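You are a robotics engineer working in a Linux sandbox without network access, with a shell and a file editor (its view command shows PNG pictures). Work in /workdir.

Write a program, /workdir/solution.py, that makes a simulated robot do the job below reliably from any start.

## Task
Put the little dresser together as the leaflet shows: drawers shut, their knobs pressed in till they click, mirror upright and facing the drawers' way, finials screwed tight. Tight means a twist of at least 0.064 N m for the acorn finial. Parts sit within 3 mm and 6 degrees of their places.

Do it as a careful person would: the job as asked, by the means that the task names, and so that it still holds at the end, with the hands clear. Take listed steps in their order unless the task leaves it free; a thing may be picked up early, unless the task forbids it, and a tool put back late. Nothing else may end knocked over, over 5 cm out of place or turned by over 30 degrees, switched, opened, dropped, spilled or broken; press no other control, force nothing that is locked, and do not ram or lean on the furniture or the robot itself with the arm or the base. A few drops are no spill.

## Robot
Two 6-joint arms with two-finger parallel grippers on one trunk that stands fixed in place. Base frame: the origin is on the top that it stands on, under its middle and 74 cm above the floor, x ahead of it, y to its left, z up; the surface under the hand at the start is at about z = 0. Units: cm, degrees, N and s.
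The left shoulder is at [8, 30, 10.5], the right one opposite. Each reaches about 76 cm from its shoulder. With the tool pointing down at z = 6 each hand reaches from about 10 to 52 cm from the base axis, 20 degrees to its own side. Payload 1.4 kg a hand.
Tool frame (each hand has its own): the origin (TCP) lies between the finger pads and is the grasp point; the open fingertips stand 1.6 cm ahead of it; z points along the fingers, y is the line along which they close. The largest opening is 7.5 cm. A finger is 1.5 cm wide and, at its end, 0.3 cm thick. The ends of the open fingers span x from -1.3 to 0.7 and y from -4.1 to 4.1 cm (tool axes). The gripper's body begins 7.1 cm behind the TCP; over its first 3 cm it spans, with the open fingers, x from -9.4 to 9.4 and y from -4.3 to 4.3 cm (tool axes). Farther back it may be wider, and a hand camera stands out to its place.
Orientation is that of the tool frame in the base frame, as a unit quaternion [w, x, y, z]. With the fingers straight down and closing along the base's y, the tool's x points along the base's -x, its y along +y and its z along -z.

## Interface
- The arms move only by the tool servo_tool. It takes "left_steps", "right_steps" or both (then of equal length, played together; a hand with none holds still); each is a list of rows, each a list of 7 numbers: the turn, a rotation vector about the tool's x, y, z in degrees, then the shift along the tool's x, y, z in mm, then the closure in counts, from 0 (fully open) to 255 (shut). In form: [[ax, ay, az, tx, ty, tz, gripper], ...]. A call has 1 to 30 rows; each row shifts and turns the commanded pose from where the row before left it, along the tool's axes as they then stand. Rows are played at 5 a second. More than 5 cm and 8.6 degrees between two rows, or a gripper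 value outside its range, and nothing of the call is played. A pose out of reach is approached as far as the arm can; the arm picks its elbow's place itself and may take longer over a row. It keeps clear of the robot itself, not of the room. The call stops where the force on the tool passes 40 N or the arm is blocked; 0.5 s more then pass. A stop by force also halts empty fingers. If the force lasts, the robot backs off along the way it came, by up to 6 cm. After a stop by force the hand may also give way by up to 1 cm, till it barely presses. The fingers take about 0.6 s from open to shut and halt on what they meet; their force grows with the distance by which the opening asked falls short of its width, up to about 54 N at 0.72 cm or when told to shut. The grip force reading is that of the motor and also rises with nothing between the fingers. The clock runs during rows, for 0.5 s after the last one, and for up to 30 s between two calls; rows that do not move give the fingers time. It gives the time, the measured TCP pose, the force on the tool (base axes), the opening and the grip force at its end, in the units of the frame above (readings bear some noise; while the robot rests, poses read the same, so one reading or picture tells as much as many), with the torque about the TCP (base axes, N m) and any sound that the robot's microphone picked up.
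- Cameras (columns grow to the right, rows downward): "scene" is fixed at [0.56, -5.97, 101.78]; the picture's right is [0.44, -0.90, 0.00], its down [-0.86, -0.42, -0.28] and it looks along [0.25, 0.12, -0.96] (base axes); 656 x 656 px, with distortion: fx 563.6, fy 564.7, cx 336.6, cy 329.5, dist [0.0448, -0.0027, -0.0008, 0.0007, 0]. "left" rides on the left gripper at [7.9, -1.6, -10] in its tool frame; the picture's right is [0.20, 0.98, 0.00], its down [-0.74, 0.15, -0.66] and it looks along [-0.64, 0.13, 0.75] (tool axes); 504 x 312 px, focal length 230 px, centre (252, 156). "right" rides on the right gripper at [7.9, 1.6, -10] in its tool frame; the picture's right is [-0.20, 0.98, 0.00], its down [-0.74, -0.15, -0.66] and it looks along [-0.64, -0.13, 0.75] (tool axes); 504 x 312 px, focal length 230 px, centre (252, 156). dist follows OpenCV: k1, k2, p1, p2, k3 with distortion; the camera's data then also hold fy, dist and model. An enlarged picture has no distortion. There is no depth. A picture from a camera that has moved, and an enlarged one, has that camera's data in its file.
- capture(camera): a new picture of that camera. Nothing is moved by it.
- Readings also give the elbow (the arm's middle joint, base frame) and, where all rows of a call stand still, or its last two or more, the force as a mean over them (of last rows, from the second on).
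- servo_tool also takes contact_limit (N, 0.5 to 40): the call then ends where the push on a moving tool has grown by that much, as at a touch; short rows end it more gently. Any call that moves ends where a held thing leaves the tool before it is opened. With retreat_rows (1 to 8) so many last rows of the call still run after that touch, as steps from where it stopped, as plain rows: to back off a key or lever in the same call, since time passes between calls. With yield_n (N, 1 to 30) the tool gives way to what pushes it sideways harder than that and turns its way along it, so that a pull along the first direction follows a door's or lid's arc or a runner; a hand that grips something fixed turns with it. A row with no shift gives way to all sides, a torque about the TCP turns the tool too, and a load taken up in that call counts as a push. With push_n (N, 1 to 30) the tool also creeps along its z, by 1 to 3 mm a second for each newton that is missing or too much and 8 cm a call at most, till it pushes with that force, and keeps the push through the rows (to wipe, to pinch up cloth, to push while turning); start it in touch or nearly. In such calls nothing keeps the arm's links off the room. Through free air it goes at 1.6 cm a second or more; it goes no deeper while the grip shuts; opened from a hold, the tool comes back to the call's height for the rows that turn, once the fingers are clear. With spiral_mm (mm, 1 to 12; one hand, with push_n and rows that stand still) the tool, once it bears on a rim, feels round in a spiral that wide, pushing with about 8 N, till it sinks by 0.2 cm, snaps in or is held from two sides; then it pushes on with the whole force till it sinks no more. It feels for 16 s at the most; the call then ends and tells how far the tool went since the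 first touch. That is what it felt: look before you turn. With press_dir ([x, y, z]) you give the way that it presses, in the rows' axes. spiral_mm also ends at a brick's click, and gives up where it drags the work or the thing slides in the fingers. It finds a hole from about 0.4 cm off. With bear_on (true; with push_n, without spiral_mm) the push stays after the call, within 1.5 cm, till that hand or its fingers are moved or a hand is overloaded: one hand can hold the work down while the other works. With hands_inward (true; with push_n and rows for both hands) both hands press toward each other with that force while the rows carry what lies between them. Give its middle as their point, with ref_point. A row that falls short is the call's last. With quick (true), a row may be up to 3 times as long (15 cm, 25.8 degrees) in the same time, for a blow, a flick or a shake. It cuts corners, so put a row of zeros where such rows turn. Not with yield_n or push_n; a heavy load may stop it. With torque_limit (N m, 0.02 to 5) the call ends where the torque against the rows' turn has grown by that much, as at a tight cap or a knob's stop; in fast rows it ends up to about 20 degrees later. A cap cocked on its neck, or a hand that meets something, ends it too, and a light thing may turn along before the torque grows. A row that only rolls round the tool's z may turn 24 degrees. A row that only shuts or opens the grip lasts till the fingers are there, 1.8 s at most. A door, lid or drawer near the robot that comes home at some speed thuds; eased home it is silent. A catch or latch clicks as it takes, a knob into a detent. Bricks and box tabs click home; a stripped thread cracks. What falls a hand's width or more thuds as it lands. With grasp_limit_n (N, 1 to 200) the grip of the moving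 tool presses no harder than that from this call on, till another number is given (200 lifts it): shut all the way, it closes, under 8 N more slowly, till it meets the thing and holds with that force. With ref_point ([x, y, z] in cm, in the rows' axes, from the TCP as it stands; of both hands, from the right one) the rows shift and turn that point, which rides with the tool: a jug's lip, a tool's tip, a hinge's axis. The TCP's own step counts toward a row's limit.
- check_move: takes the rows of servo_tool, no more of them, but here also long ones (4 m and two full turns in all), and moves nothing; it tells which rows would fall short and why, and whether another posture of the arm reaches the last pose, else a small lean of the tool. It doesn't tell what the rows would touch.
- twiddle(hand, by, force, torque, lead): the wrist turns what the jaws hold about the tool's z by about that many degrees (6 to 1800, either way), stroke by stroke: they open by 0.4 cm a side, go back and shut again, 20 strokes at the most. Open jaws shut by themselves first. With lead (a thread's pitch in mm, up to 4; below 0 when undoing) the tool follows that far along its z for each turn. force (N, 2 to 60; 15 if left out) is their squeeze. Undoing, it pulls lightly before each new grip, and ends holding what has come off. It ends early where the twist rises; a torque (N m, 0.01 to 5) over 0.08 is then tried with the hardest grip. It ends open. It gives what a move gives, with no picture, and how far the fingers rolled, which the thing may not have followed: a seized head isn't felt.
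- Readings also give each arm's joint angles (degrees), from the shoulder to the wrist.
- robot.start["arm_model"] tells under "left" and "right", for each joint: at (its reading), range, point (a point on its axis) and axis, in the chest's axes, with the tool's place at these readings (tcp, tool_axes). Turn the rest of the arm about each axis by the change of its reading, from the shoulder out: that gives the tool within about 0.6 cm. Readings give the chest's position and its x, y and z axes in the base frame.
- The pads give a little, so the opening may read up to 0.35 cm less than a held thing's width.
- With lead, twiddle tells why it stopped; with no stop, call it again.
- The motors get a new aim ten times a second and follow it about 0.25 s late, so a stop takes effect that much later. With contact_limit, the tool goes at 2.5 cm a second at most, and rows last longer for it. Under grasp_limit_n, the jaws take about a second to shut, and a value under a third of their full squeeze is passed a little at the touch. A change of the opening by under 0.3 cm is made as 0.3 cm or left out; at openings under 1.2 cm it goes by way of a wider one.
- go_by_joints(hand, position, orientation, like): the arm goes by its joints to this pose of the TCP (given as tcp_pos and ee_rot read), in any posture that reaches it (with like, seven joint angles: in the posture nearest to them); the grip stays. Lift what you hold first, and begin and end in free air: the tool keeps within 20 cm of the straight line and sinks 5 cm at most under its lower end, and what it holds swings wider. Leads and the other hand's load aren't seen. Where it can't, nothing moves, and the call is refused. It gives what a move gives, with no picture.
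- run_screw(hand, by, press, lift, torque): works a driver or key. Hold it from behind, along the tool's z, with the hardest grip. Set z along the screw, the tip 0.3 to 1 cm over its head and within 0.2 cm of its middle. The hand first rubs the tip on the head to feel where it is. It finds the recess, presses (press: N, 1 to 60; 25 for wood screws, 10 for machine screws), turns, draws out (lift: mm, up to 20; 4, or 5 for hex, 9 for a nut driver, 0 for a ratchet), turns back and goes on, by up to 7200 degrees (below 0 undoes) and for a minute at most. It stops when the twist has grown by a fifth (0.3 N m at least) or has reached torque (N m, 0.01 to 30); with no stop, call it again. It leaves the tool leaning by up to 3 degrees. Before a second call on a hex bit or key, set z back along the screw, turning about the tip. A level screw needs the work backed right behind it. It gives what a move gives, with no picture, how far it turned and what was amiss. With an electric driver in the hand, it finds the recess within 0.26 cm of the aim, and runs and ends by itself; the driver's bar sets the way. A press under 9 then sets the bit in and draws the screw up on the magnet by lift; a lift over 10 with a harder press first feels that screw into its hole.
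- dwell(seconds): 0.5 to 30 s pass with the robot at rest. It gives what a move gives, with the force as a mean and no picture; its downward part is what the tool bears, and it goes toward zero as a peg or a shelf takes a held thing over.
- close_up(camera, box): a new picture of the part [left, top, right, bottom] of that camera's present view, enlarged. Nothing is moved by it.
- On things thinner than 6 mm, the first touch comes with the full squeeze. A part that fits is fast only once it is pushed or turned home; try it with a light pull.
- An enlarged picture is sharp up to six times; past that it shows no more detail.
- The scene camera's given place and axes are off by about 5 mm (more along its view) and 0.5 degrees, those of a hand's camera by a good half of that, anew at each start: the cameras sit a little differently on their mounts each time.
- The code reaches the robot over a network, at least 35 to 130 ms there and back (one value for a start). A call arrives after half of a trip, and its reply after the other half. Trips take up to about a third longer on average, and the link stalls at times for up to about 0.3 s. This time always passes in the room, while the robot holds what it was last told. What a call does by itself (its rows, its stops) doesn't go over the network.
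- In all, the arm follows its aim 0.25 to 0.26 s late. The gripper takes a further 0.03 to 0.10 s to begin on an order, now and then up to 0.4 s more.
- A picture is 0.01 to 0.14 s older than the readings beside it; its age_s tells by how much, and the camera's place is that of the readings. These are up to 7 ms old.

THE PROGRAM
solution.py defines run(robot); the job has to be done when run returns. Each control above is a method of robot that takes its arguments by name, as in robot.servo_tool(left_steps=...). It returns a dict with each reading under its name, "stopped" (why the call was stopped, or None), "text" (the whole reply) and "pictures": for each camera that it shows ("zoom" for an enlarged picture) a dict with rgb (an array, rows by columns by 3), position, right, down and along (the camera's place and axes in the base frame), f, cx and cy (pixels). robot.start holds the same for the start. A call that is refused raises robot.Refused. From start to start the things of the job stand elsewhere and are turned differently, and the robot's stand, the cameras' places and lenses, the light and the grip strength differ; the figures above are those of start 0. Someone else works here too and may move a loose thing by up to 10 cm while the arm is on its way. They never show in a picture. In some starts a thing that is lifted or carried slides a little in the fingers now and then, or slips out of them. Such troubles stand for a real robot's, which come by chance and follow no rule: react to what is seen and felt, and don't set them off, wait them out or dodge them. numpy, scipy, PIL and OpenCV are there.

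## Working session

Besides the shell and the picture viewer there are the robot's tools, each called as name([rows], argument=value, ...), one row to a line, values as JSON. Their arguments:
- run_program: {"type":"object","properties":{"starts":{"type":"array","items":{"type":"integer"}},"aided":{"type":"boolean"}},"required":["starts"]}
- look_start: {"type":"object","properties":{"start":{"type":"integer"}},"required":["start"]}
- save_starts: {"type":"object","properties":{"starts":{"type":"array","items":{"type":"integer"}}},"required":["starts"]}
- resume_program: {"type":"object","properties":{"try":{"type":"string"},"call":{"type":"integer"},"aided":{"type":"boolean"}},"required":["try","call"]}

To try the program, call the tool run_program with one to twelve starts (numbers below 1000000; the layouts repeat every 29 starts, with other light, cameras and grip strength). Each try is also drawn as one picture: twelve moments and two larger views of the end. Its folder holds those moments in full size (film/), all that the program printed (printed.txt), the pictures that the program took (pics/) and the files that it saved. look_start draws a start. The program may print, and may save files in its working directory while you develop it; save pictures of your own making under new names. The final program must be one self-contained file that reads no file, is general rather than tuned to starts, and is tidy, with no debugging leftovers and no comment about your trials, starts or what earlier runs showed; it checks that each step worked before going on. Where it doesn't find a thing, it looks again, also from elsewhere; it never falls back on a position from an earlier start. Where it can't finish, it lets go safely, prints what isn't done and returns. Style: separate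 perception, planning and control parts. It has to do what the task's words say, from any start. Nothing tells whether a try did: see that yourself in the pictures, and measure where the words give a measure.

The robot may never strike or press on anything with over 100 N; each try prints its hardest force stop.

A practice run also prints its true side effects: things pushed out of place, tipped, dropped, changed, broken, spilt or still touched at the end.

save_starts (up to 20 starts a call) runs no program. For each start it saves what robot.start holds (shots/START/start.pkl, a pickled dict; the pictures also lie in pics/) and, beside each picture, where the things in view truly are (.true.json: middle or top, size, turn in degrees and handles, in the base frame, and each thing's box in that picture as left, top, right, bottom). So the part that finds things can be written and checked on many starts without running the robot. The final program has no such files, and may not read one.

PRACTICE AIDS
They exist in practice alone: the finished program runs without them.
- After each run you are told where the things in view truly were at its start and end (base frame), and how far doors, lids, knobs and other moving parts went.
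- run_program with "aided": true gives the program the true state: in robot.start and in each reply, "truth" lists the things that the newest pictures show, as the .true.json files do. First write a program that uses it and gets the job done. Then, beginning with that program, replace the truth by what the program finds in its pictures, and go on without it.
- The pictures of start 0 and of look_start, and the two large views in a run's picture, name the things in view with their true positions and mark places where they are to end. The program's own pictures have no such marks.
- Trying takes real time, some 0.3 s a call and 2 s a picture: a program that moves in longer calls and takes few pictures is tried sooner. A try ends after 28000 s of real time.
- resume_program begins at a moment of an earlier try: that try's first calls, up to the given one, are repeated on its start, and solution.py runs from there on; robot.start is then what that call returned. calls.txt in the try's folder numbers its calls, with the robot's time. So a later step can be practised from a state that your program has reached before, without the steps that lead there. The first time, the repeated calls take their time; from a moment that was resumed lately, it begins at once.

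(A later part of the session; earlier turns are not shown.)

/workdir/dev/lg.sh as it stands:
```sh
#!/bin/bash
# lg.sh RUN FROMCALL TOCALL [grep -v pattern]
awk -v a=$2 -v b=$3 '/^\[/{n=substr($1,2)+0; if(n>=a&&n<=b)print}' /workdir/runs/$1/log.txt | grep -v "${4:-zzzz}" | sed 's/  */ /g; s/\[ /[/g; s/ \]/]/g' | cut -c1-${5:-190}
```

```bash
cd /workdir; for s in 2 5 7 8 11 12 14 17 19; do echo "== $s"; n=$(grep "== mirror upright" runs/048_start$s/log.txt | sed 's/^\[\([0-9]*\).*/\1/'); dev/lg.sh 048_start$s $n 9999 'glide\|TRUE\|near limit\|REPLY\|review\|check\| gap ' 170 | head -32; done
```

```text
== 2
[919 1718s] measure 1 drawer ev 0.90/84 mv 0.14/0.2 chest ev 0.86/82 mv 0.08/0.3 hands 0.10/0.2 0.00/0.0 cpu 0.1
[919 1718s] == mirror upright
[920 1725s] travel left to [35.4 23.15 27.99] q [-11. -26. 14. -38. -15. -51.] left [-0.36 0.23 0.15 0.04 0.63 0.63] cpu 0.0
[922 1725s] measure 2 mirror ev 0.65/542 mv 0.44/2.9 post ev 0.73/228 mv 0.11/1.1 post ev 0.77/139 mv 0.07/1.0 chest ev 0.77/111 mv 0.04/0.1 hands 0.29/0.5 0.00/0.0 cpu 0
[924 1725s] measure 2 mirror ev 0.66/538 mv 0.11/0.3 post ev 0.73/219 mv 0.10/0.6 post ev 0.78/133 mv 0.08/0.3 chest ev 0.78/111 mv 0.08/0.1 hands 0.02/0.1 0.00/0.0 cpu 0
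[924 1725s] lean -9.3 [([37.6, 2.2, 18.6], 9)]
[924 1725s] lean -9.3 [([37.6, 2.2, 18.6], 9)]
[924 1725s] take mirror right z [-0.05 0.87 -0.49] x [-0.16 -0.49 -0.86] depth 0.3 score 6.40
[926 1735s] travel right to [39.23 -1.58 28.09] q [26. 21. -35. -20. 54. 39.] left [0.69 -1.03 0.59 -0.99 0.11 0.49] cpu 0.1
[930 1735s] measure 4 hands 0.06/0.1 0.00/0.0 cpu 0.2
[931 1735s] measure 1 mirror ev 0.48/152 mv 0.27/2.0 hands 0.00/0.0 0.07/0.1 cpu 0.1
[933 1738s] measure 1 mirror ev 0.00/0 mv 0.00/0.0 ABSENT hands 0.00/0.0 0.00/0.0 cpu 0.3
[934 1743s] travel left to [34.54 8.83 30.02] q [-52. -12. 1. -27. 19. -108.] left [0.05 -0.89 0.3 -0.38 -0.23 -0.12] cpu 0.0
[935 1743s] measure 1 mirror ev 0.68/251 mv 0.38/1.9 hands 0.11/0.2 0.00/0.0 cpu 0.1
[935 1743s] TROUBLE mirror upright: the mirror is not where it was < set_upright take approach
[943 1745s] measure 4 hands 0.03/0.1 0.00/0.0 cpu 0.2
[944 1753s] travel right to [35.66 -6.91 30.06] q [49. 0. -15. -17. -9. 100.] left [0.26 0.83 -0.72 0.57 -0.14 -0.62] cpu 0.1
[946 1753s] measure 2 mirror ev 0.68/556 mv 0.18/0.2 post ev 0.69/33 mv 0.12/0.9 post ev 0.47/199 mv 0.11/1.3 chest ev 0.75/192 mv 0.11/0.2 hands 0.00/0.0 0.21/0.5 cpu 0.
[948 1753s] measure 2 mirror ev 0.68/549 mv 0.03/0.1 post ev 0.71/32 mv 0.07/0.6 post ev 0.46/207 mv 0.01/0.2 chest ev 0.76/192 mv 0.01/0.1 hands 0.00/0.0 0.02/0.1 cpu 0.
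[948 1753s] lean -9.3 [([37.6, 2.2, 18.6], 9)]
[948 1753s] lean -9.3 [([37.6, 2.2, 18.6], 9)]
[948 1753s] take mirror left z [-0.09 -0.94 -0.34] x [-0.14 0.35 -0.93] depth 0.3 score 6.43
[951 1764s] travel left to [38.93 4.48 27.98] q [-18. 16. -22. -25. -67. -47.] left [0.36 -0.17 -0.29 0.16 -1. -0.07] cpu 0.1
[955 1764s] measure 4 hands 0.00/0.0 0.03/0.0 cpu 0.2
[956 1764s] measure 1 mirror ev 0.84/10 mv 1.89/14.0 ABSENT hands 0.29/0.6 0.00/0.0 cpu 0.2
[958 1774s] travel left to [34.57 9.65 30.29] q [-51. -12. 1. -27. 19. -108.] left [-0.56 0.21 0.15 -0.51 -0.04 -0.44] cpu 0.1
[959 1774s] measure 1 mirror ev 0.64/259 mv 1.80/14.2 hands 0.16/0.3 0.00/0.0 cpu 0.1
[959 1774s] TROUBLE mirror upright: the mirror is not where it was < set_upright take approach
[967 1776s] measure 4 hands 0.03/0.0 0.08/0.1 cpu 0.2
[968 1779s] travel left to [35.35 6.38 26.2] q [-54. -9. 9. -37. 20. -106.] left [-0.58 -0.06 0.28 -0.23 0.04 0.47] cpu 0.0
[970 1779s] measure 2 mirror ev 0.67/640 mv 0.07/0.1 post ev 0.46/255 mv 0.08/0.4 post ev 0.68/45 mv 0.10/0.6 chest ev 0.80/222 mv 0.09/0.2 hands 0.06/0.1 0.00/0.0 cpu 0.
[972 1779s] measure 2 mirror ev 0.69/640 mv 0.06/0.1 post ev 0.48/252 mv 0.03/0.2 post ev 0.66/47 mv 0.03/0.3 chest ev 0.82/218 mv 0.03/0.1 hands 0.04/0.0 0.00/0.0 cpu 0.
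== 5
[993 1920s] measure 1 drawer ev 0.84/74 mv 0.15/0.3 chest ev 0.81/82 mv 0.11/0.4 hands 0.07/0.2 0.00/0.0 cpu 0.1
[993 1920s] == mirror upright
[995 1930s] travel left to [33.31 4.26 25.2] q [-58. -9. 11. -38. 21. -106.] left [0.31 -0.24 -0.35 0.21 -0.32 -0.22] cpu 0.0
[997 1930s] measure 2 mirror ev 0.53/640 mv 0.58/6.6 post ev 0.45/270 mv 0.18/1.5 post ev 0.71/106 mv 0.14/1.4 chest ev 0.78/206 mv 0.16/0.2 hands 0.15/0.1 0.00/0.0 cpu 0
[999 1930s] measure 2 mirror ev 0.57/640 mv 0.07/0.3 post ev 0.45/268 mv 0.03/0.1 post ev 0.73/106 mv 0.01/0.5 chest ev 0.77/214 mv 0.01/0.0 hands 0.02/0.0 0.00/0.0 cpu 0
[999 1930s] lean -10.1 [([36.8, -0.5, 18.6], 9)]
[999 1930s] lean -10.1 [([36.8, -0.5, 18.6], 9)]
[999 1930s] take mirror right z [-0.05 0.83 -0.56] x [-0.18 -0.56 -0.81] depth 0.3 score 6.51
[1001 1941s] travel left to [27.4 29.82 19.97] q [0. -28. 22. -24. 0. 0.] left [0.32 0.98 0.65 -0.33 0.16 -0.18] cpu 0.1
[1003 1948s] travel right to [37.65 -2.98 27.9] q [25. 20. -36. -13. 50. 42.] left [-0.66 -0.78 1.08 -1.09 1.01 -0.15] cpu 0.1
[1007 1948s] measure 4 hands 0.11/0.3 0.09/0.2 cpu 0.1
[1008 1948s] measure 1 mirror ev 0.58/126 mv 0.21/1.2 hands 0.00/0.0 0.49/0.6 cpu 0.1
[1010 1951s] measure 1 mirror ev 0.64/87 mv 0.06/0.4 hands 0.00/0.0 0.57/0.8 cpu 0.4
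[1025 2001s] travel left to [33.7 7.15 29.65] q [-55. -11. 1. -27. 19. -108.] left [-0.77 -0.94 -0.45 0.6 0.5 0.52] cpu 0.0
[1027 2001s] measure 2 mirror ev 0.66/577 mv 1.04/6.5 post ev 0.47/229 mv 0.15/0.4 post ev 0.69/87 mv 0.14/0.6 chest ev 0.73/159 mv 0.14/0.1 hands 0.24/0.1 0.00/0.0 cpu 0
[1029 2001s] measure 2 mirror ev 0.67/569 mv 0.03/0.1 post ev 0.47/226 mv 0.03/0.1 post ev 0.69/93 mv 0.02/0.5 chest ev 0.74/159 mv 0.02/0.1 hands 0.04/0.0 0.00/0.0 cpu 0
[1029 2001s] lean -6.6 [([36.9, -0.5, 18.6], 6)]
[1029 2001s] lean -6.6 [([36.9, -0.5, 18.6], 6)]
[1029 2001s] take mirror right z [-0.02 0.82 -0.57] x [-0.12 -0.57 -0.81] depth 0.3 score 6.51
[1031 2007s] travel right to [37.25 -2.78 29.13] q [27. 19. -35. -15. 48. 43.] left [0.02 0.02 0.58 -0.48 0.29 -0.33] cpu 0.0
[1035 2007s] measure 4 hands 0.06/0.1 0.00/0.0 cpu 0.1
[1036 2007s] measure 1 mirror ev 0.58/191 mv 0.07/0.4 hands 0.00/0.0 0.34/0.3 cpu 0.1
[1038 2010s] measure 1 mirror ev 0.66/227 mv 0.08/0.7 hands 0.00/0.0 0.18/0.4 cpu 0.1
[1052 2053s] travel left to [37.79 9.41 29.46] q [-33. 4. -22. -9. -13. -113.] left [0.33 0.31 -0.07 0.08 -0.48 0.08] cpu 0.0
[1054 2053s] measure 2 mirror ev 0.73/315 mv 0.83/5.6 post ev 0.66/222 mv 0.09/1.5 post ev 0.65/114 mv 0.08/0.3 chest ev 0.76/309 mv 0.03/0.3 hands 0.15/0.1 0.00/0.0 cpu 
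[1056 2053s] measure 2 mirror ev 0.77/316 mv 0.05/0.1 post ev 0.64/226 mv 0.07/0.4 post ev 0.67/114 mv 0.02/0.3 chest ev 0.77/303 mv 0.02/0.1 hands 0.04/0.0 0.00/0.0 cpu 
[1056 2053s] lean -5.6 [([36.9, -0.6, 18.6], 6)]
[1056 2053s] lean -5.6 [([36.9, -0.6, 18.6], 6)]
[1056 2053s] take mirror right z [-0.02 0.82 -0.57] x [-0.11 -0.57 -0.82] depth 0.3 score 6.51
[1058 2059s] travel right to [37.04 -0.79 29.4] q [30. 19. -36. -18. 46. 40.] left [-0.08 -0.12 1.05 -0.63 0.2 -0.04] cpu 0.0
[1062 2059s] measure 4 hands 0.08/0.1 0.00/0.0 cpu 0.1
[1063 2059s] measure 1 mirror ev 0.71/187 mv 0.11/1.3 hands 0.00/0.0 0.34/0.4 cpu 0.1
== 7
[1106 2051s] measure 1 drawer ev 0.89/84 mv 0.05/0.1 chest ev 0.78/88 mv 0.02/0.0 hands 0.12/0.2 0.00/0.0 cpu 0.1
[1106 2051s] == mirror upright
[1107 2056s] travel right to [43.78 -14.37 26.92] q [17. -3. -4. -40. 27. 63.] left [0.21 -1.02 -0.36 0.41 0.56 0.4] cpu 0.0
[1109 2056s] measure 2 mirror ev 0.67/163 mv 0.33/0.9 post ev 0.00/0 mv 0.17/0.0 ABSENT post ev 0.80/178 mv 0.16/0.3 chest ev 0.78/89 mv 0.16/0.0 hands 0.00/0.0 0.07/0.0 
[1111 2056s] measure 2 mirror ev 0.76/155 mv 0.19/0.0 post ev 0.00/0 mv 0.11/0.1 ABSENT post ev 0.80/175 mv 0.13/0.8 chest ev 0.80/83 mv 0.11/0.1 hands 0.00/0.0 0.02/0.1 
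[1119 2059s] measure 4 hands 0.08/0.1 0.04/0.1 cpu 0.2
[1120 2062s] travel right to [43.38 -14.36 28.26] q [17. -2. -5. -39. 27. 63.] left [0.08 0.58 -0.33 0.4 -0.22 -0.3] cpu 0.0
[1122 2062s] measure 2 mirror ev 0.67/277 mv 0.09/0.3 post ev 0.00/0 mv 0.10/0.0 ABSENT post ev 0.79/164 mv 0.10/0.3 chest ev 0.84/73 mv 0.10/0.0 hands 0.00/0.0 0.06/0.1 
[1124 2062s] measure 2 mirror ev 0.74/189 mv 0.27/0.4 post ev 0.00/0 mv 0.17/0.0 ABSENT post ev 0.81/161 mv 0.17/0.5 chest ev 0.80/74 mv 0.17/0.0 hands 0.00/0.0 0.08/0.1 
[1132 2065s] measure 4 hands 0.02/0.0 0.04/0.0 cpu 0.2
[1133 2069s] travel right to [41.62 -12.65 32.11] q [29. 7. -31. -17. 6. 56.] left [0.42 -0.44 0.72 -0.34 -0.43 -0.37] cpu 0.0
[1135 2069s] measure 2 mirror ev 0.64/507 mv 0.12/0.2 post ev 0.60/59 mv 0.11/0.8 post ev 0.66/152 mv 0.08/0.1 chest ev 0.84/119 mv 0.09/0.1 hands 0.00/0.0 0.12/0.2 cpu 0
[1137 2069s] measure 2 mirror ev 0.64/503 mv 0.01/0.1 post ev 0.68/59 mv 0.05/1.0 post ev 0.66/157 mv 0.05/0.1 chest ev 0.87/117 mv 0.04/0.0 hands 0.00/0.0 0.02/0.0 cpu 0
[1137 2069s] lean -11.1 [([37.2, 5.3, 18.6], 11)]
[1137 2069s] lean -11.1 [([37.2, 5.3, 18.6], 11)]
[1137 2069s] take mirror left z [-0.07 -0.9 -0.42] x [-0.18 0.43 -0.89] depth 0.3 score 6.44
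[1140 2082s] travel left to [38.87 8.49 28.51] q [-13. 20. -33. -6. -64. -57.] left [0.21 -0.19 0.4 -0.54 -0.48 -0.96] cpu 0.1
[1144 2082s] measure 4 hands 0.00/0.0 0.04/0.1 cpu 0.1
[1145 2082s] measure 1 mirror ev 0.60/104 mv 0.12/0.8 hands 0.28/0.4 0.00/0.0 cpu 0.1
[1147 2085s] measure 1 mirror ev 0.00/0 mv 0.00/0.0 ABSENT hands 0.00/0.0 0.00/0.0 cpu 0.1
[1149 2093s] travel left to [31.99 16.95 36.28] q [-44. -18. -10. -11. 17. -111.] left [-0.25 0.7 -0.27 0.52 0.75 0.43] cpu 0.1
[1150 2093s] measure 1 mirror ev 0.60/229 mv 0.13/1.2 hands 0.15/0.4 0.00/0.0 cpu 0.1
[1150 2093s] TROUBLE mirror upright: the mirror is not where it was < set_upright take approach
[1158 2095s] measure 4 hands 0.04/0.0 0.03/0.1 cpu 0.2
[1159 2098s] travel left to [33.53 12.84 30.15] q [-49. -17. 5. -25. 20. -107.] left [-0.05 -0.28 -0.23 0.07 0.22 0.3] cpu 0.0
[1161 2098s] measure 2 mirror ev 0.64/596 mv 0.08/0.4 post ev 0.50/241 mv 0.07/1.8 post ev 0.73/59 mv 0.06/0.7 chest ev 0.72/195 mv 0.07/0.0 hands 0.07/0.0 0.00/0.0 cpu 0
[1163 2098s] measure 2 mirror ev 0.65/592 mv 0.02/0.2 post ev 0.50/240 mv 0.02/0.3 post ev 0.72/57 mv 0.02/0.4 chest ev 0.76/189 mv 0.02/0.0 hands 0.02/0.0 0.00/0.0 cpu 0
[1163 2098s] lean -11.0 [([37.2, 5.3, 18.6], 11)]
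[1163 2098s] lean -11.0 [([37.2, 5.3, 18.6], 11)]
[1163 2098s] take mirror right z [-0.1 0.86 -0.49] x [-0.16 -0.5 -0.85] depth 0.3 score 6.30
[1165 2104s] travel right to [38.99 3.15 28.95] q [31. 31. -49. -17. 53. 36.] left [-0.32 0.76 -0.67 0.91 0.99 0.33] cpu 0.0
[1169 2104s] measure 4 hands 0.06/0.1 0.00/0.0 cpu 0.1
== 8
[927 1707s] measure 1 drawer ev 0.92/87 mv 0.04/0.2 chest ev 0.84/89 mv 0.06/0.0 hands 0.12/0.2 0.00/0.0 cpu 0.1
[927 1707s] == mirror upright
[928 1711s] travel right to [34.51 -18.86 20.73] q [12. -18. 17. -38. 25. 27.] left [0.5 -0.9 -0.33 0.52 -0.12 -0.14] cpu 0.0
[930 1711s] measure 2 mirror ev 0.65/451 mv 0.32/1.9 post ev 0.83/120 mv 0.24/1.0 post ev 0.68/251 mv 0.11/3.1 chest ev 0.65/108 mv 0.11/0.4 hands 0.00/0.0 0.62/0.6 cpu 1
[932 1711s] measure 2 mirror ev 0.69/454 mv 0.03/0.2 post ev 0.82/117 mv 0.09/0.2 post ev 0.71/234 mv 0.04/1.5 chest ev 0.62/118 mv 0.05/0.3 hands 0.00/0.0 0.05/0.1 cpu 0
[932 1711s] lean -10.4 [([36.4, 5.5, 18.6], 10)]
[932 1711s] lean -10.4 [([36.4, 5.5, 18.6], 10)]
[932 1711s] take mirror left z [-0.09 -0.94 -0.33] x [-0.16 0.34 -0.93] depth 0.3 score 6.49
[935 1724s] travel left to [38.36 7.27 28.09] q [-14. 15. -21. -17. -69. -55.] left [0.05 -0.53 0.46 -0.52 0.49 0.68] cpu 0.1
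[939 1724s] measure 4 hands 0.00/0.0 0.04/0.1 cpu 0.1
[940 1724s] measure 1 mirror ev 0.00/0 mv 0.00/0.0 ABSENT hands 0.00/0.0 0.00/0.0 cpu 0.2
[941 1732s] travel left to [31.87 15.73 35.83] q [-46. -17. -10. -11. 17. -111.] left [0.28 0.07 -0.2 0.35 -0.53 -1.67] cpu 0.1
[942 1732s] measure 1 mirror ev 0.58/217 mv 0.07/0.4 hands 0.04/0.2 0.00/0.0 cpu 0.1
[942 1732s] TROUBLE mirror upright: the mirror is not where it was < set_upright take approach
[950 1734s] measure 4 hands 0.03/0.0 0.03/0.0 cpu 0.2
[951 1736s] travel left to [34.56 12.4 29.82] q [-43. -9. -7. -16. 9. -100.] left [-0.03 -0.05 -0.46 0.58 0.35 0.52] cpu 0.0
[953 1736s] measure 2 mirror ev 0.67/572 mv 0.08/0.3 post ev 0.54/217 mv 0.18/0.9 post ev 0.00/0 mv 0.08/0.5 ABSENT chest ev 0.70/186 mv 0.10/0.5 hands 0.12/0.2 0.00/0.0 
[955 1736s] measure 2 mirror ev 0.67/568 mv 0.19/0.2 post ev 0.55/232 mv 0.18/0.6 post ev 0.00/0 mv 0.02/0.0 ABSENT chest ev 0.73/188 mv 0.02/0.0 hands 0.02/0.1 0.00/0.0 
[963 1740s] measure 4 hands 0.06/0.1 0.02/0.0 cpu 0.2
[965 1740s] measure 2 mirror ev 0.68/563 mv 0.02/0.1 post ev 0.54/234 mv 0.01/0.1 post ev 0.00/0 mv 0.00/0.0 ABSENT chest ev 0.74/191 mv 0.01/0.0 hands 0.01/0.1 0.00/0.0 
[967 1740s] measure 2 mirror ev 0.69/572 mv 0.09/0.1 post ev 0.54/231 mv 0.01/0.2 post ev 0.00/0 mv 0.01/0.0 ABSENT chest ev 0.74/187 mv 0.01/0.0 hands 0.01/0.0 0.00/0.0 
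[975 1744s] measure 4 hands 0.02/0.0 0.03/0.0 cpu 0.2
[977 1744s] measure 2 mirror ev 0.68/571 mv 0.02/0.0 post ev 0.55/235 mv 0.02/0.1 post ev 0.00/0 mv 0.01/0.0 ABSENT chest ev 0.74/190 mv 0.01/0.0 hands 0.01/0.0 0.00/0.0 
[979 1744s] measure 2 mirror ev 0.68/572 mv 0.06/0.1 post ev 0.53/235 mv 0.02/0.1 post ev 0.00/0 mv 0.01/0.0 ABSENT chest ev 0.73/184 mv 0.01/0.0 hands 0.00/0.0 0.00/0.0 
[987 1749s] measure 4 hands 0.00/0.0 0.01/0.0 cpu 0.2
[989 1749s] measure 2 mirror ev 0.69/566 mv 0.01/0.0 post ev 0.56/232 mv 0.01/0.0 post ev 0.00/0 mv 0.01/0.0 ABSENT chest ev 0.74/192 mv 0.01/0.0 hands 0.00/0.0 0.00/0.0 
[991 1749s] measure 2 mirror ev 0.68/575 mv 0.01/0.0 post ev 0.55/241 mv 0.01/0.2 post ev 0.00/0 mv 0.01/0.0 ABSENT chest ev 0.72/183 mv 0.00/0.0 hands 0.00/0.0 0.00/0.0 
[999 1753s] measure 4 hands 0.00/0.0 0.01/0.0 cpu 0.2
[1001 1753s] measure 2 mirror ev 0.69/564 mv 0.01/0.0 post ev 0.56/235 mv 0.02/0.1 post ev 0.00/0 mv 0.01/0.0 ABSENT chest ev 0.73/186 mv 0.01/0.0 hands 0.01/0.0 0.00/0.0
[1003 1753s] measure 2 mirror ev 0.69/572 mv 0.02/0.0 post ev 0.55/236 mv 0.02/0.3 post ev 0.00/0 mv 0.00/0.0 ABSENT chest ev 0.73/187 mv 0.00/0.0 hands 0.01/0.0 0.00/0.0
[1011 1758s] measure 4 hands 0.02/0.0 0.03/0.0 cpu 0.2
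[1013 1758s] measure 2 mirror ev 0.69/564 mv 0.03/0.0 post ev 0.54/236 mv 0.03/0.0 post ev 0.00/0 mv 0.03/0.0 ABSENT chest ev 0.74/183 mv 0.03/0.0 hands 0.00/0.0 0.00/0.0
== 11
[1072 1937s] measure 1 drawer ev 0.86/101 mv 0.06/0.2 chest ev 0.89/93 mv 0.03/0.1 hands 0.09/0.3 0.00/0.0 cpu 0.1
[1072 1937s] == mirror upright
[1073 1942s] travel right to [35.28 -19.47 27.34] q [19. -24. 13. -40. 13. 49.] left [0.1 -0.52 -0.18 -0.1 -0.38 0.86] cpu 0.0
[1075 1942s] measure 2 mirror ev 0.47/521 mv 1.50/10.3 post ev 0.80/143 mv 0.19/2.1 post ev 0.69/227 mv 0.07/1.3 chest ev 0.85/106 mv 0.09/0.2 hands 0.00/0.0 0.04/0.2 cpu
[1077 1942s] measure 2 mirror ev 0.45/503 mv 0.48/3.4 post ev 0.78/115 mv 0.03/0.8 post ev 0.71/226 mv 0.03/0.4 chest ev 0.82/91 mv 0.01/0.1 hands 0.00/0.0 0.01/0.0 cpu 0
[1077 1942s] lean -10.2 [([36.3, 2.5, 18.6], 9)]
[1077 1942s] lean -10.2 [([36.3, 2.5, 18.6], 9)]
[1077 1942s] take mirror left z [-0.04 -0.87 -0.49] x [-0.18 0.49 -0.86] depth 0.3 score 6.46
[1080 1952s] travel left to [37.94 5.03 27.64] q [-21. 15. -26. -19. -56. -44.] left [-0.48 -0.75 0.32 -1.15 -0.52 -0.21] cpu 0.1
[1084 1952s] measure 4 hands 0.08/0.2 0.04/0.1 cpu 0.1
[1085 1952s] measure 1 mirror ev 0.50/87 mv 0.10/0.8 hands 0.07/0.1 0.00/0.0 cpu 0.1
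[1087 1956s] measure 1 mirror ev 0.00/0 mv 0.00/0.0 ABSENT hands 0.00/0.0 0.00/0.0 cpu 0.2
[1088 1962s] travel left to [31.98 13.26 35.9] q [-49. -15. -9. -14. 16. -111.] left [-0.09 1.64 -0.7 1.32 0.47 -0.24] cpu 0.0
[1089 1962s] measure 1 mirror ev 0.62/205 mv 0.21/0.5 hands 0.13/0.3 0.00/0.0 cpu 0.1
< truncated 18 characters >LE mirror upright: the mirror is not where it was < set_upright take approach
[1097 1964s] measure 4 hands 0.05/0.1 0.04/0.1 cpu 0.2
[1098 1967s] travel left to [34.65 9.29 29.03] q [-47. -6. -8. -18. 9. -100.] left [0.78 -0.71 -0.09 -0.11 -0.6 -0.16] cpu 0.0
[1100 1967s] measure 2 mirror ev 0.66/538 mv 0.06/0.1 post ev 0.54/202 mv 0.11/1.0 post ev 0.85/24 mv 0.07/1.0 chest ev 0.77/197 mv 0.05/0.3 hands 0.06/0.2 0.00/0.0 cpu 0
[1102 1967s] measure 2 mirror ev 0.68/524 mv 0.04/0.1 post ev 0.54/204 mv 0.03/0.1 post ev 0.84/13 mv 0.03/0.3 ABSENT chest ev 0.80/193 mv 0.02/0.0 hands 0.00/0.0 0.00/0.
[1104 1967s] measure 2 mirror ev 0.71/532 mv 0.22/0.2 post ev 0.55/200 mv 0.08/0.3 post ev 0.82/23 mv 0.01/1.4 chest ev 0.80/198 mv 0.00/0.1 hands 0.00/0.0 0.00/0.0 cpu 0
[1104 1967s] lean -8.8 [([36.3, 2.5, 18.6], 8)]
[1104 1967s] lean -8.8 [([36.3, 2.5, 18.6], 8)]
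[1104 1967s] take mirror right z [-0.13 0.86 -0.5] x [-0.1 -0.51 -0.85] depth 0.3 score 6.42
[1106 1974s] travel right to [37.52 -0.62 28.88] q [27. 25. -42. -12. 55. 46.] left [-0.57 0.48 0.62 -0.73 1.27 -0.09] cpu 0.0
[1110 1974s] measure 4 hands 0.04/0.0 0.00/0.0 cpu 0.1
[1111 1974s] measure 1 mirror ev 0.65/138 mv 0.17/1.3 hands 0.00/0.0 0.14/0.3 cpu 0.1
[1113 1977s] measure 1 mirror ev 0.58/35 mv 0.06/0.4 hands 0.00/0.0 0.10/0.2 cpu 0.2
[1129 2019s] measure 2 mirror ev 0.72/538 mv 0.40/2.8 post ev 0.56/201 mv 0.05/0.1 post ev 0.89/8 mv 0.06/0.3 ABSENT chest ev 0.81/223 mv 0.04/0.1 hands 0.03/0.1 0.00/0.0
[1131 2019s] measure 2 mirror ev 0.72/540 mv 0.12/0.2 post ev 0.57/197 mv 0.14/1.0 post ev 0.96/8 mv 0.02/0.2 ABSENT chest ev 0.81/220 mv 0.00/0.0 hands 0.00/0.0 0.00/0.0
[1139 2022s] measure 4 hands 0.04/0.0 0.00/0.0 cpu 0.1
[1141 2022s] measure 2 mirror ev 0.71/535 mv 0.03/0.0 post ev 0.57/199 mv 0.03/0.1 post ev 0.92/9 mv 0.03/0.0 ABSENT chest ev 0.81/224 mv 0.03/0.0 hands 0.01/0.0 0.00/0.0
[1143 2022s] measure 2 mirror ev 0.72/525 mv 0.09/0.1 post ev 0.59/198 mv 0.02/0.5 post ev 0.95/9 mv 0.02/0.2 ABSENT chest ev 0.82/220 mv 0.01/0.0 hands 0.01/0.0 0.00/0.0
== 12
[1171 2232s] measure 1 drawer ev 0.87/84 mv 0.25/0.3 chest ev 0.86/84 mv 0.24/0.3 hands 0.24/0.5 0.00/0.0 cpu 0.1
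[1171 2232s] == mirror upright
[1173 2243s] travel left to [37.83 11.19 28.25] q [-31. 1. -18. -10. -13. -114.] left [-0.14 0.12 -0.99 0.53 0.55 -0.3] cpu 0.1
[1175 2243s] measure 2 mirror ev 0.78/229 mv 0.26/1.0 post ev 0.69/183 mv 0.23/1.4 post ev 0.69/57 mv 0.33/1.2 chest ev 0.81/245 mv 0.21/1.0 hands 0.16/0.2 0.00/0.0 cpu 0
[1177 2243s] measure 2 mirror ev 0.75/231 mv 0.03/0.1 post ev 0.73/177 mv 0.03/0.3 post ev 0.71/55 mv 0.02/0.3 chest ev 0.83/248 mv 0.02/0.0 hands 0.02/0.0 0.00/0.0 cpu 0
[1177 2243s] lean -7.1 [([35.9, 1.9, 18.6], 7)]
[1177 2243s] lean -7.1 [([35.9, 1.9, 18.6], 7)]
[1177 2243s] take mirror right z [0.03 0.83 -0.56] x [-0.16 -0.55 -0.82] depth 0.3 score 6.46
[1179 2252s] travel right to [37.12 -1.1 27.74] q [29. 15. -28. -24. 45. 35.] left [-0.23 -0.74 -0.85 0.7 0.17 0.95] cpu 0.1
[1183 2252s] measure 4 hands 0.10/0.1 0.00/0.0 cpu 0.1
[1184 2252s] measure 1 mirror ev 0.59/190 mv 0.26/2.0 hands 0.00/0.0 0.18/0.3 cpu 0.1
[1186 2254s] measure 1 mirror ev 0.59/261 mv 0.05/0.3 hands 0.00/0.0 0.09/0.2 cpu 0.1
[1202 2297s] travel left to [38.08 10.99 29.26] q [-31. 2. -20. -9. -13. -114.] left [-0.32 0.28 -0.08 0.26 0.59 0.12] cpu 0.0
[1204 2297s] measure 2 mirror ev 0.79/241 mv 1.07/7.7 post ev 0.72/202 mv 0.06/0.6 post ev 0.78/67 mv 0.06/0.2 chest ev 0.83/272 mv 0.06/0.0 hands 0.13/0.2 0.00/0.0 cpu 0
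[1206 2297s] measure 2 mirror ev 0.79/242 mv 0.02/0.0 post ev 0.75/196 mv 0.03/0.1 post ev 0.77/60 mv 0.03/0.1 chest ev 0.85/277 mv 0.02/0.0 hands 0.02/0.0 0.00/0.0 cpu 0
[1206 2297s] lean -7.7 [([35.9, 1.6, 18.6], 8)]
[1206 2297s] lean -7.7 [([35.9, 1.6, 18.6], 8)]
[1206 2297s] take mirror right z [0.02 0.82 -0.57] x [-0.18 -0.56 -0.81] depth 0.3 score 6.46
[1208 2303s] travel right to [36.91 -1.42 28.94] q [29. 16. -31. -21. 45. 35.] left [-0.25 0.91 -1.46 1.11 0.09 0.11] cpu 0.0
[1212 2303s] measure 4 hands 0.05/0.1 0.00/0.0 cpu 0.1
[1213 2303s] measure 1 mirror ev 0.62/202 mv 0.09/1.3 hands 0.00/0.0 0.26/0.3 cpu 0.1
[1215 2305s] measure 1 mirror ev 0.55/320 mv 0.01/0.0 hands 0.00/0.0 0.12/0.2 cpu 0.1
[1231 2348s] measure 2 mirror ev 0.80/248 mv 0.16/1.2 post ev 0.72/197 mv 0.04/0.2 post ev 0.74/55 mv 0.04/0.2 chest ev 0.84/247 mv 0.03/0.0 hands 0.01/0.0 0.00/0.0 cpu 0
[1233 2348s] measure 2 mirror ev 0.80/254 mv 0.03/0.1 post ev 0.71/202 mv 0.01/0.2 post ev 0.77/51 mv 0.01/0.1 chest ev 0.84/258 mv 0.01/0.0 hands 0.01/0.0 0.00/0.0 cpu 0
[1233 2348s] lean 1.1 [([36.0, 1.6, 18.6], 1)]
[1233 2348s] == hands clear
[1235 2357s] travel left to [27.71 30.11 19.77] q [0. -28. 22. -24. 0. 0.] left [-0.53 -0.26 1.05 -0.36 0.56 0.89] cpu 0.0
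[1236 2363s] travel right to [27.12 -30.08 19.86] q [0. -28. 22. -24. 0. 0.] left [0.1 1.19 0.5 -0.9 0.11 -0.09] cpu 0.1
[1236 2363s] end pics 431 cpu 149 wall 4869
== 14
[1264 2255s] measure 1 drawer ev 0.94/62 mv 0.07/0.2 chest ev 0.83/81 mv 0.06/0.0 hands 0.18/0.3 0.00/0.0 cpu 0.1
[1264 2255s] == mirror upright
[1265 2259s] travel right to [34.61 -16.16 26.39] q [21. 1. -18. -10. 14. 25.] left [-0.49 -0.15 -0.7 1.39 0.09 0.55] cpu 0.0
[1267 2259s] measure 2 mirror ev 0.67/493 mv 0.29/1.5 post ev 0.77/114 mv 0.17/1.2 post ev 0.68/216 mv 0.06/1.1 chest ev 0.79/138 mv 0.06/0.5 hands 0.00/0.0 0.10/0.1 cpu 
[1269 2259s] measure 2 mirror ev 0.67/487 mv 0.04/0.1 post ev 0.75/116 mv 0.08/0.5 post ev 0.69/206 mv 0.06/0.4 chest ev 0.81/136 mv 0.06/0.2 hands 0.00/0.0 0.04/0.1 cpu 
[1269 2259s] lean -10.2 [([36.2, 5.0, 18.6], 10)]
[1269 2259s] lean -10.2 [([36.2, 5.0, 18.6], 10)]
[1269 2259s] take mirror left z [-0.13 -0.93 -0.34] x [-0.14 0.35 -0.92] depth 0.3 score 6.49
[1272 2272s] travel left to [37.62 7.88 28.41] q [-14. 18. -27. -6. -70. -64.] left [-0.23 0.37 -0.74 0.92 0.34 0.45] cpu 0.1
[1276 2272s] measure 4 hands 0.00/0.0 0.03/0.1 cpu 0.1
[1277 2272s] measure 1 mirror ev 0.00/0 mv 0.00/0.0 ABSENT hands 0.00/0.0 0.00/0.0 cpu 0.2
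[1278 2280s] travel left to [30.56 17. 35.86] q [-46. -20. -8. -10. 16. -112.] left [0.02 -0.39 1.04 -1.68 0.03 -0.23] cpu 0.1
[1279 2280s] measure 1 mirror ev 0.59/222 mv 0.10/0.5 hands 0.02/0.1 0.00/0.0 cpu 0.1
[1279 2280s] TROUBLE mirror upright: the mirror is not where it was < set_upright take approach
[1287 2282s] measure 4 hands 0.01/0.1 0.04/0.1 cpu 0.2
[1288 2286s] travel left to [31.86 12.98 30.52] q [-51. -20. 7. -24. 20. -107.] left [0.16 0.36 0.13 -0.24 -0.42 0.07] cpu 0.0
[1290 2286s] measure 2 mirror ev 0.65/595 mv 0.02/0.3 post ev 0.49/263 mv 0.13/0.9 post ev 0.71/58 mv 0.08/1.3 chest ev 0.74/210 mv 0.06/0.4 hands 0.03/0.1 0.00/0.0 cpu 0
[1292 2286s] measure 2 mirror ev 0.66/595 mv 0.02/0.1 post ev 0.51/267 mv 0.02/0.2 post ev 0.67/60 mv 0.03/0.4 chest ev 0.73/210 mv 0.01/0.0 hands 0.01/0.0 0.00/0.0 cpu 0
[1292 2286s] lean -10.6 [([36.2, 5.0, 18.6], 10)]
[1292 2286s] lean -10.6 [([36.2, 5.0, 18.6], 10)]
[1292 2286s] take mirror right z [-0.04 0.82 -0.56] x [-0.19 -0.56 -0.81] depth 0.3 score 6.38
[1294 2293s] travel right to [36.77 0.23 28.25] q [30. 21. -36. -19. 47. 35.] left [-0.72 -0.49 1.84 -1.76 0.82 1.75] cpu 0.0
[1298 2293s] measure 4 hands 0.03/0.0 0.04/0.1 cpu 0.1
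[1299 2293s] measure 1 mirror ev 0.60/142 mv 0.05/0.6 hands 0.00/0.0 0.12/0.1 cpu 0.1
[1301 2296s] measure 1 mirror ev 0.52/246 mv 0.02/0.1 hands 0.00/0.0 0.14/0.2 cpu 0.1
[1318 2338s] measure 2 mirror ev 0.64/585 mv 0.69/4.9 post ev 0.49/257 mv 0.03/0.4 post ev 0.61/16 mv 0.02/0.1 ABSENT chest ev 0.74/218 mv 0.01/0.0 hands 0.05/0.1 0.00/0.
[1320 2338s] measure 2 mirror ev 0.63/587 mv 0.04/0.1 post ev 0.48/259 mv 0.03/0.4 post ev 0.70/14 mv 0.10/0.6 ABSENT chest ev 0.74/226 mv 0.01/0.1 hands 0.01/0.0 0.00/0.
[1328 2342s] measure 4 hands 0.02/0.0 0.00/0.0 cpu 0.1
[1330 2342s] measure 2 mirror ev 0.62/584 mv 0.02/0.1 post ev 0.50/269 mv 0.02/0.1 post ev 0.57/21 mv 0.02/0.2 chest ev 0.74/229 mv 0.01/0.0 hands 0.02/0.0 0.00/0.0 cpu 0
[1332 2342s] measure 2 mirror ev 0.63/589 mv 0.01/0.0 post ev 0.49/268 mv 0.00/0.0 post ev 0.65/14 mv 0.01/0.0 ABSENT chest ev 0.74/235 mv 0.00/0.0 hands 0.01/0.0 0.00/0.
[1334 2342s] measure 2 mirror ev 0.63/586 mv 0.01/0.0 post ev 0.49/266 mv 0.00/0.0 post ev 0.66/13 mv 0.01/0.5 ABSENT chest ev 0.75/224 mv 0.00/0.0 hands 0.01/0.0 0.00/0.
[1342 2348s] measure 4 hands 0.00/0.0 0.00/0.0 cpu 0.1
== 17
[1091 2038s] measure 1 drawer ev 0.89/101 mv 0.12/0.3 chest ev 0.90/96 mv 0.07/0.1 hands 0.08/0.2 0.00/0.0 cpu 0.1
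[1091 2038s] == mirror upright
[1092 2045s] travel left to [35.49 21.48 18.37] q [1. 11. -6. -7. -41. -38.] left [0.47 0.59 -0.8 0.91 -0.14 -0.92] cpu 0.1
[1094 2045s] measure 2 mirror ev 0.53/431 mv 0.13/0.4 post ev 0.74/357 mv 0.16/2.2 post ev 0.81/128 mv 0.17/1.3 chest ev 0.86/155 mv 0.11/0.1 hands 0.17/0.3 0.00/0.0 cpu 
[1096 2045s] measure 2 mirror ev 0.51/429 mv 0.19/1.4 post ev 0.75/359 mv 0.02/0.3 post ev 0.83/131 mv 0.02/0.2 chest ev 0.88/160 mv 0.01/0.0 hands 0.03/0.0 0.00/0.0 cpu 
[1096 2045s] lean -9.6 [([37.4, -1.7, 18.6], 11)]
[1096 2045s] lean -9.6 [([37.4, -1.7, 18.6], 11)]
[1096 2045s] take mirror right z [-0.07 0.91 -0.41] x [-0.15 -0.42 -0.9] depth 0.3 score 6.45
[1098 2054s] travel right to [39.39 -4.72 27.04] q [20. 16. -24. -22. 62. 46.] left [0.74 -0.81 -0.6 1.03 0.6 0.96] cpu 0.1
[1102 2054s] measure 4 hands 0.04/0.0 0.00/0.0 cpu 0.1
[1103 2054s] measure 1 mirror ev 0.00/0 mv 0.00/0.0 ABSENT hands 0.00/0.0 0.00/0.0 cpu 0.1
[1105 2062s] travel right to [32.85 -13.22 35.78] q [47. -14. -11. -14. -16. 112.] left [0.04 -0.5 1.09 -1.12 -0.39 -1.18] cpu 0.1
[1106 2062s] measure 1 mirror ev 0.52/209 mv 0.31/1.5 hands 0.00/0.0 0.24/0.5 cpu 0.1
[1106 2062s] TROUBLE mirror upright: the mirror is not where it was < set_upright take approach
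[1114 2064s] measure 4 hands 0.05/0.1 0.06/0.1 cpu 0.2
[1115 2068s] travel right to [35.36 -10.07 29.83] q [45. -5. -10. -17. -9. 101.] left [0.14 0.39 -0.28 -0.24 -0.09 -0.61] cpu 0.0
[1117 2068s] measure 2 mirror ev 0.59/553 mv 0.13/0.2 post ev 0.00/0 mv 0.21/0.2 ABSENT post ev 0.42/235 mv 0.18/0.8 chest ev 0.68/166 mv 0.19/0.2 hands 0.00/0.0 0.11/0.3
[1119 2068s] measure 2 mirror ev 0.63/552 mv 0.29/0.4 post ev 0.00/0 mv 0.03/0.1 ABSENT post ev 0.45/217 mv 0.06/1.1 chest ev 0.68/175 mv 0.04/0.1 hands 0.00/0.0 0.02/0.1
[1127 2071s] measure 4 hands 0.02/0.0 0.01/0.0 cpu 0.1
[1129 2071s] measure 2 mirror ev 0.63/567 mv 0.03/0.1 post ev 0.00/0 mv 0.02/0.1 ABSENT post ev 0.48/218 mv 0.03/0.3 chest ev 0.69/180 mv 0.02/0.1 hands 0.00/0.0 0.02/0.0
[1131 2071s] measure 2 mirror ev 0.65/559 mv 0.20/0.1 post ev 0.00/0 mv 0.00/0.0 ABSENT post ev 0.46/214 mv 0.05/0.3 chest ev 0.69/176 mv 0.00/0.0 hands 0.00/0.0 0.01/0.0
[1139 2076s] measure 4 hands 0.02/0.0 0.01/0.0 cpu 0.2
[1141 2076s] measure 2 mirror ev 0.65/560 mv 0.02/0.0 post ev 0.00/0 mv 0.01/0.0 ABSENT post ev 0.45/214 mv 0.01/0.0 chest ev 0.68/176 mv 0.01/0.0 hands 0.00/0.0 0.01/0.0
[1143 2076s] measure 2 mirror ev 0.66/561 mv 0.12/0.2 post ev 0.00/0 mv 0.01/0.0 ABSENT post ev 0.46/219 mv 0.03/0.2 chest ev 0.68/173 mv 0.01/0.0 hands 0.00/0.0 0.01/0.0
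[1151 2080s] measure 4 hands 0.03/0.0 0.01/0.0 cpu 0.2
[1153 2080s] measure 2 mirror ev 0.67/564 mv 0.01/0.0 post ev 0.00/0 mv 0.01/0.0 ABSENT post ev 0.47/221 mv 0.00/0.1 chest ev 0.67/175 mv 0.01/0.0 hands 0.00/0.0 0.01/0.0
[1155 2080s] measure 2 mirror ev 0.67/558 mv 0.08/0.1 post ev 0.00/0 mv 0.00/0.0 ABSENT post ev 0.46/223 mv 0.01/0.3 chest ev 0.69/169 mv 0.00/0.0 hands 0.00/0.0 0.01/0.0
[1163 2085s] measure 4 hands 0.01/0.0 0.00/0.0 cpu 0.2
[1165 2085s] measure 2 mirror ev 0.67/563 mv 0.01/0.0 post ev 0.00/0 mv 0.01/0.0 ABSENT post ev 0.47/220 mv 0.01/0.1 chest ev 0.68/171 mv 0.01/0.0 hands 0.00/0.0 0.01/0.0
[1167 2085s] measure 2 mirror ev 0.67/560 mv 0.01/0.0 post ev 0.00/0 mv 0.01/0.0 ABSENT post ev 0.47/217 mv 0.02/0.1 chest ev 0.68/170 mv 0.01/0.0 hands 0.00/0.0 0.01/0.0
[1175 2090s] measure 4 hands 0.02/0.0 0.00/0.0 cpu 0.2
[1177 2090s] measure 2 mirror ev 0.66/562 mv 0.01/0.0 post ev 0.00/0 mv 0.00/0.0 ABSENT post ev 0.46/222 mv 0.00/0.0 chest ev 0.68/174 mv 0.00/0.0 hands 0.00/0.0 0.00/0.0
== 19
[993 1813s] measure 1 drawer ev 0.86/86 mv 0.01/0.3 chest ev 0.82/80 mv 0.07/0.1 hands 0.07/0.1 0.00/0.0 cpu 0.1
[993 1813s] == mirror upright
[995 1821s] travel left to [41.18 19.29 27.45] q [-9. -10. 3. -38. -30. -66.] left [0.27 -0.11 0.07 0.39 0.01 -0.39] cpu 0.1
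[997 1821s] measure 2 mirror ev 0.46/336 mv 0.06/1.7 post ev 0.70/217 mv 0.18/1.5 post ev 0.63/108 mv 0.15/1.1 chest ev 0.59/72 mv 0.13/0.0 hands 0.05/0.0 0.00/0.0 cpu 0.
[999 1821s] measure 2 mirror ev 0.48/328 mv 0.07/0.0 post ev 0.71/218 mv 0.05/0.3 post ev 0.62/112 mv 0.06/0.3 chest ev 0.64/71 mv 0.05/0.0 hands 0.02/0.0 0.00/0.0 cpu 0.
[999 1821s] lean -9.6 [([38.9, -1.3, 18.6], 9)]
[999 1821s] lean -9.6 [([38.9, -1.3, 18.6], 9)]
[999 1821s] take mirror right z [-0.03 0.87 -0.49] x [-0.17 -0.48 -0.86] depth 0.3 score 6.49
[1001 1831s] travel right to [38.47 -4.09 27.82] q [22. 16. -27. -21. 55. 42.] left [-0.02 -1.35 1.47 -1.58 1.13 0.94] cpu 0.1
[1005 1831s] measure 4 hands 0.09/0.1 0.00/0.0 cpu 0.2
[1006 1831s] measure 1 mirror ev 0.61/97 mv 0.29/2.2 hands 0.00/0.0 0.36/0.6 cpu 0.1
[1008 1834s] measure 1 mirror ev 0.51/33 mv 0.02/0.1 hands 0.00/0.0 0.24/0.4 cpu 0.1
[1022 1874s] travel left to [38.38 9.12 29.15] q [-33. 6. -23. -10. -13. -113.] left [-0.13 0.68 -0.21 -0.39 -0.29 0.12] cpu 0.0
[1024 1874s] measure 2 mirror ev 0.73/300 mv 0.83/5.2 post ev 0.64/227 mv 0.10/1.4 post ev 0.66/108 mv 0.16/0.5 chest ev 0.78/300 mv 0.11/0.2 hands 0.31/0.4 0.00/0.0 cpu 
[1026 1874s] measure 2 mirror ev 0.74/298 mv 0.03/0.1 post ev 0.67/217 mv 0.05/0.2 post ev 0.68/108 mv 0.01/0.4 chest ev 0.79/305 mv 0.00/0.1 hands 0.02/0.0 0.00/0.0 cpu 
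[1026 1874s] lean -5.2 [([38.9, -1.3, 18.6], 5)]
[1026 1874s] lean -5.2 [([38.9, -1.3, 18.6], 5)]
[1026 1874s] take mirror right z [0.01 0.87 -0.5] x [-0.11 -0.49 -0.86] depth 0.3 score 6.49
[1028 1880s] travel right to [37.44 -1.51 29.13] q [27. 14. -25. -27. 51. 38.] left [-0.43 0.27 0.15 0.06 0.77 0.38] cpu 0.0
[1032 1880s] measure 4 hands 0.03/0.0 0.00/0.0 cpu 0.2
[1033 1880s] measure 1 mirror ev 0.73/199 mv 0.04/0.3 hands 0.00/0.0 0.30/0.4 cpu 0.1
[1035 1882s] measure 1 mirror ev 0.64/105 mv 0.05/0.3 hands 0.00/0.0 0.04/0.1 cpu 0.1
[1052 1923s] measure 2 mirror ev 0.69/296 mv 0.24/1.7 post ev 0.66/215 mv 0.02/0.1 post ev 0.65/128 mv 0.02/0.9 chest ev 0.80/310 mv 0.01/0.0 hands 0.00/0.0 0.00/0.0 cpu 
[1054 1923s] measure 2 mirror ev 0.70/300 mv 0.02/0.1 post ev 0.67/217 mv 0.01/0.1 post ev 0.68/148 mv 0.02/1.1 chest ev 0.81/300 mv 0.00/0.0 hands 0.01/0.0 0.00/0.0 cpu 
[1054 1923s] lean -1.7 [([39.0, -1.3, 18.6], 2)]
[1054 1923s] == hands clear
[1056 1932s] travel left to [27.67 29.98 19.52] q [0. -28. 22. -24. 0. 0.] left [-0.02 0.03 0.26 0.13 0.16 0.12] cpu 0.0
[1057 1938s] travel right to [27.5 -29.81 19.28] q [0. -28. 22. -24. 0. 0.] left [-0.41 1.04 -0.98 0.86 -0.03 0.14] cpu 0.1
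[1057 1938s] end pics 369 cpu 124 wall 4106
```

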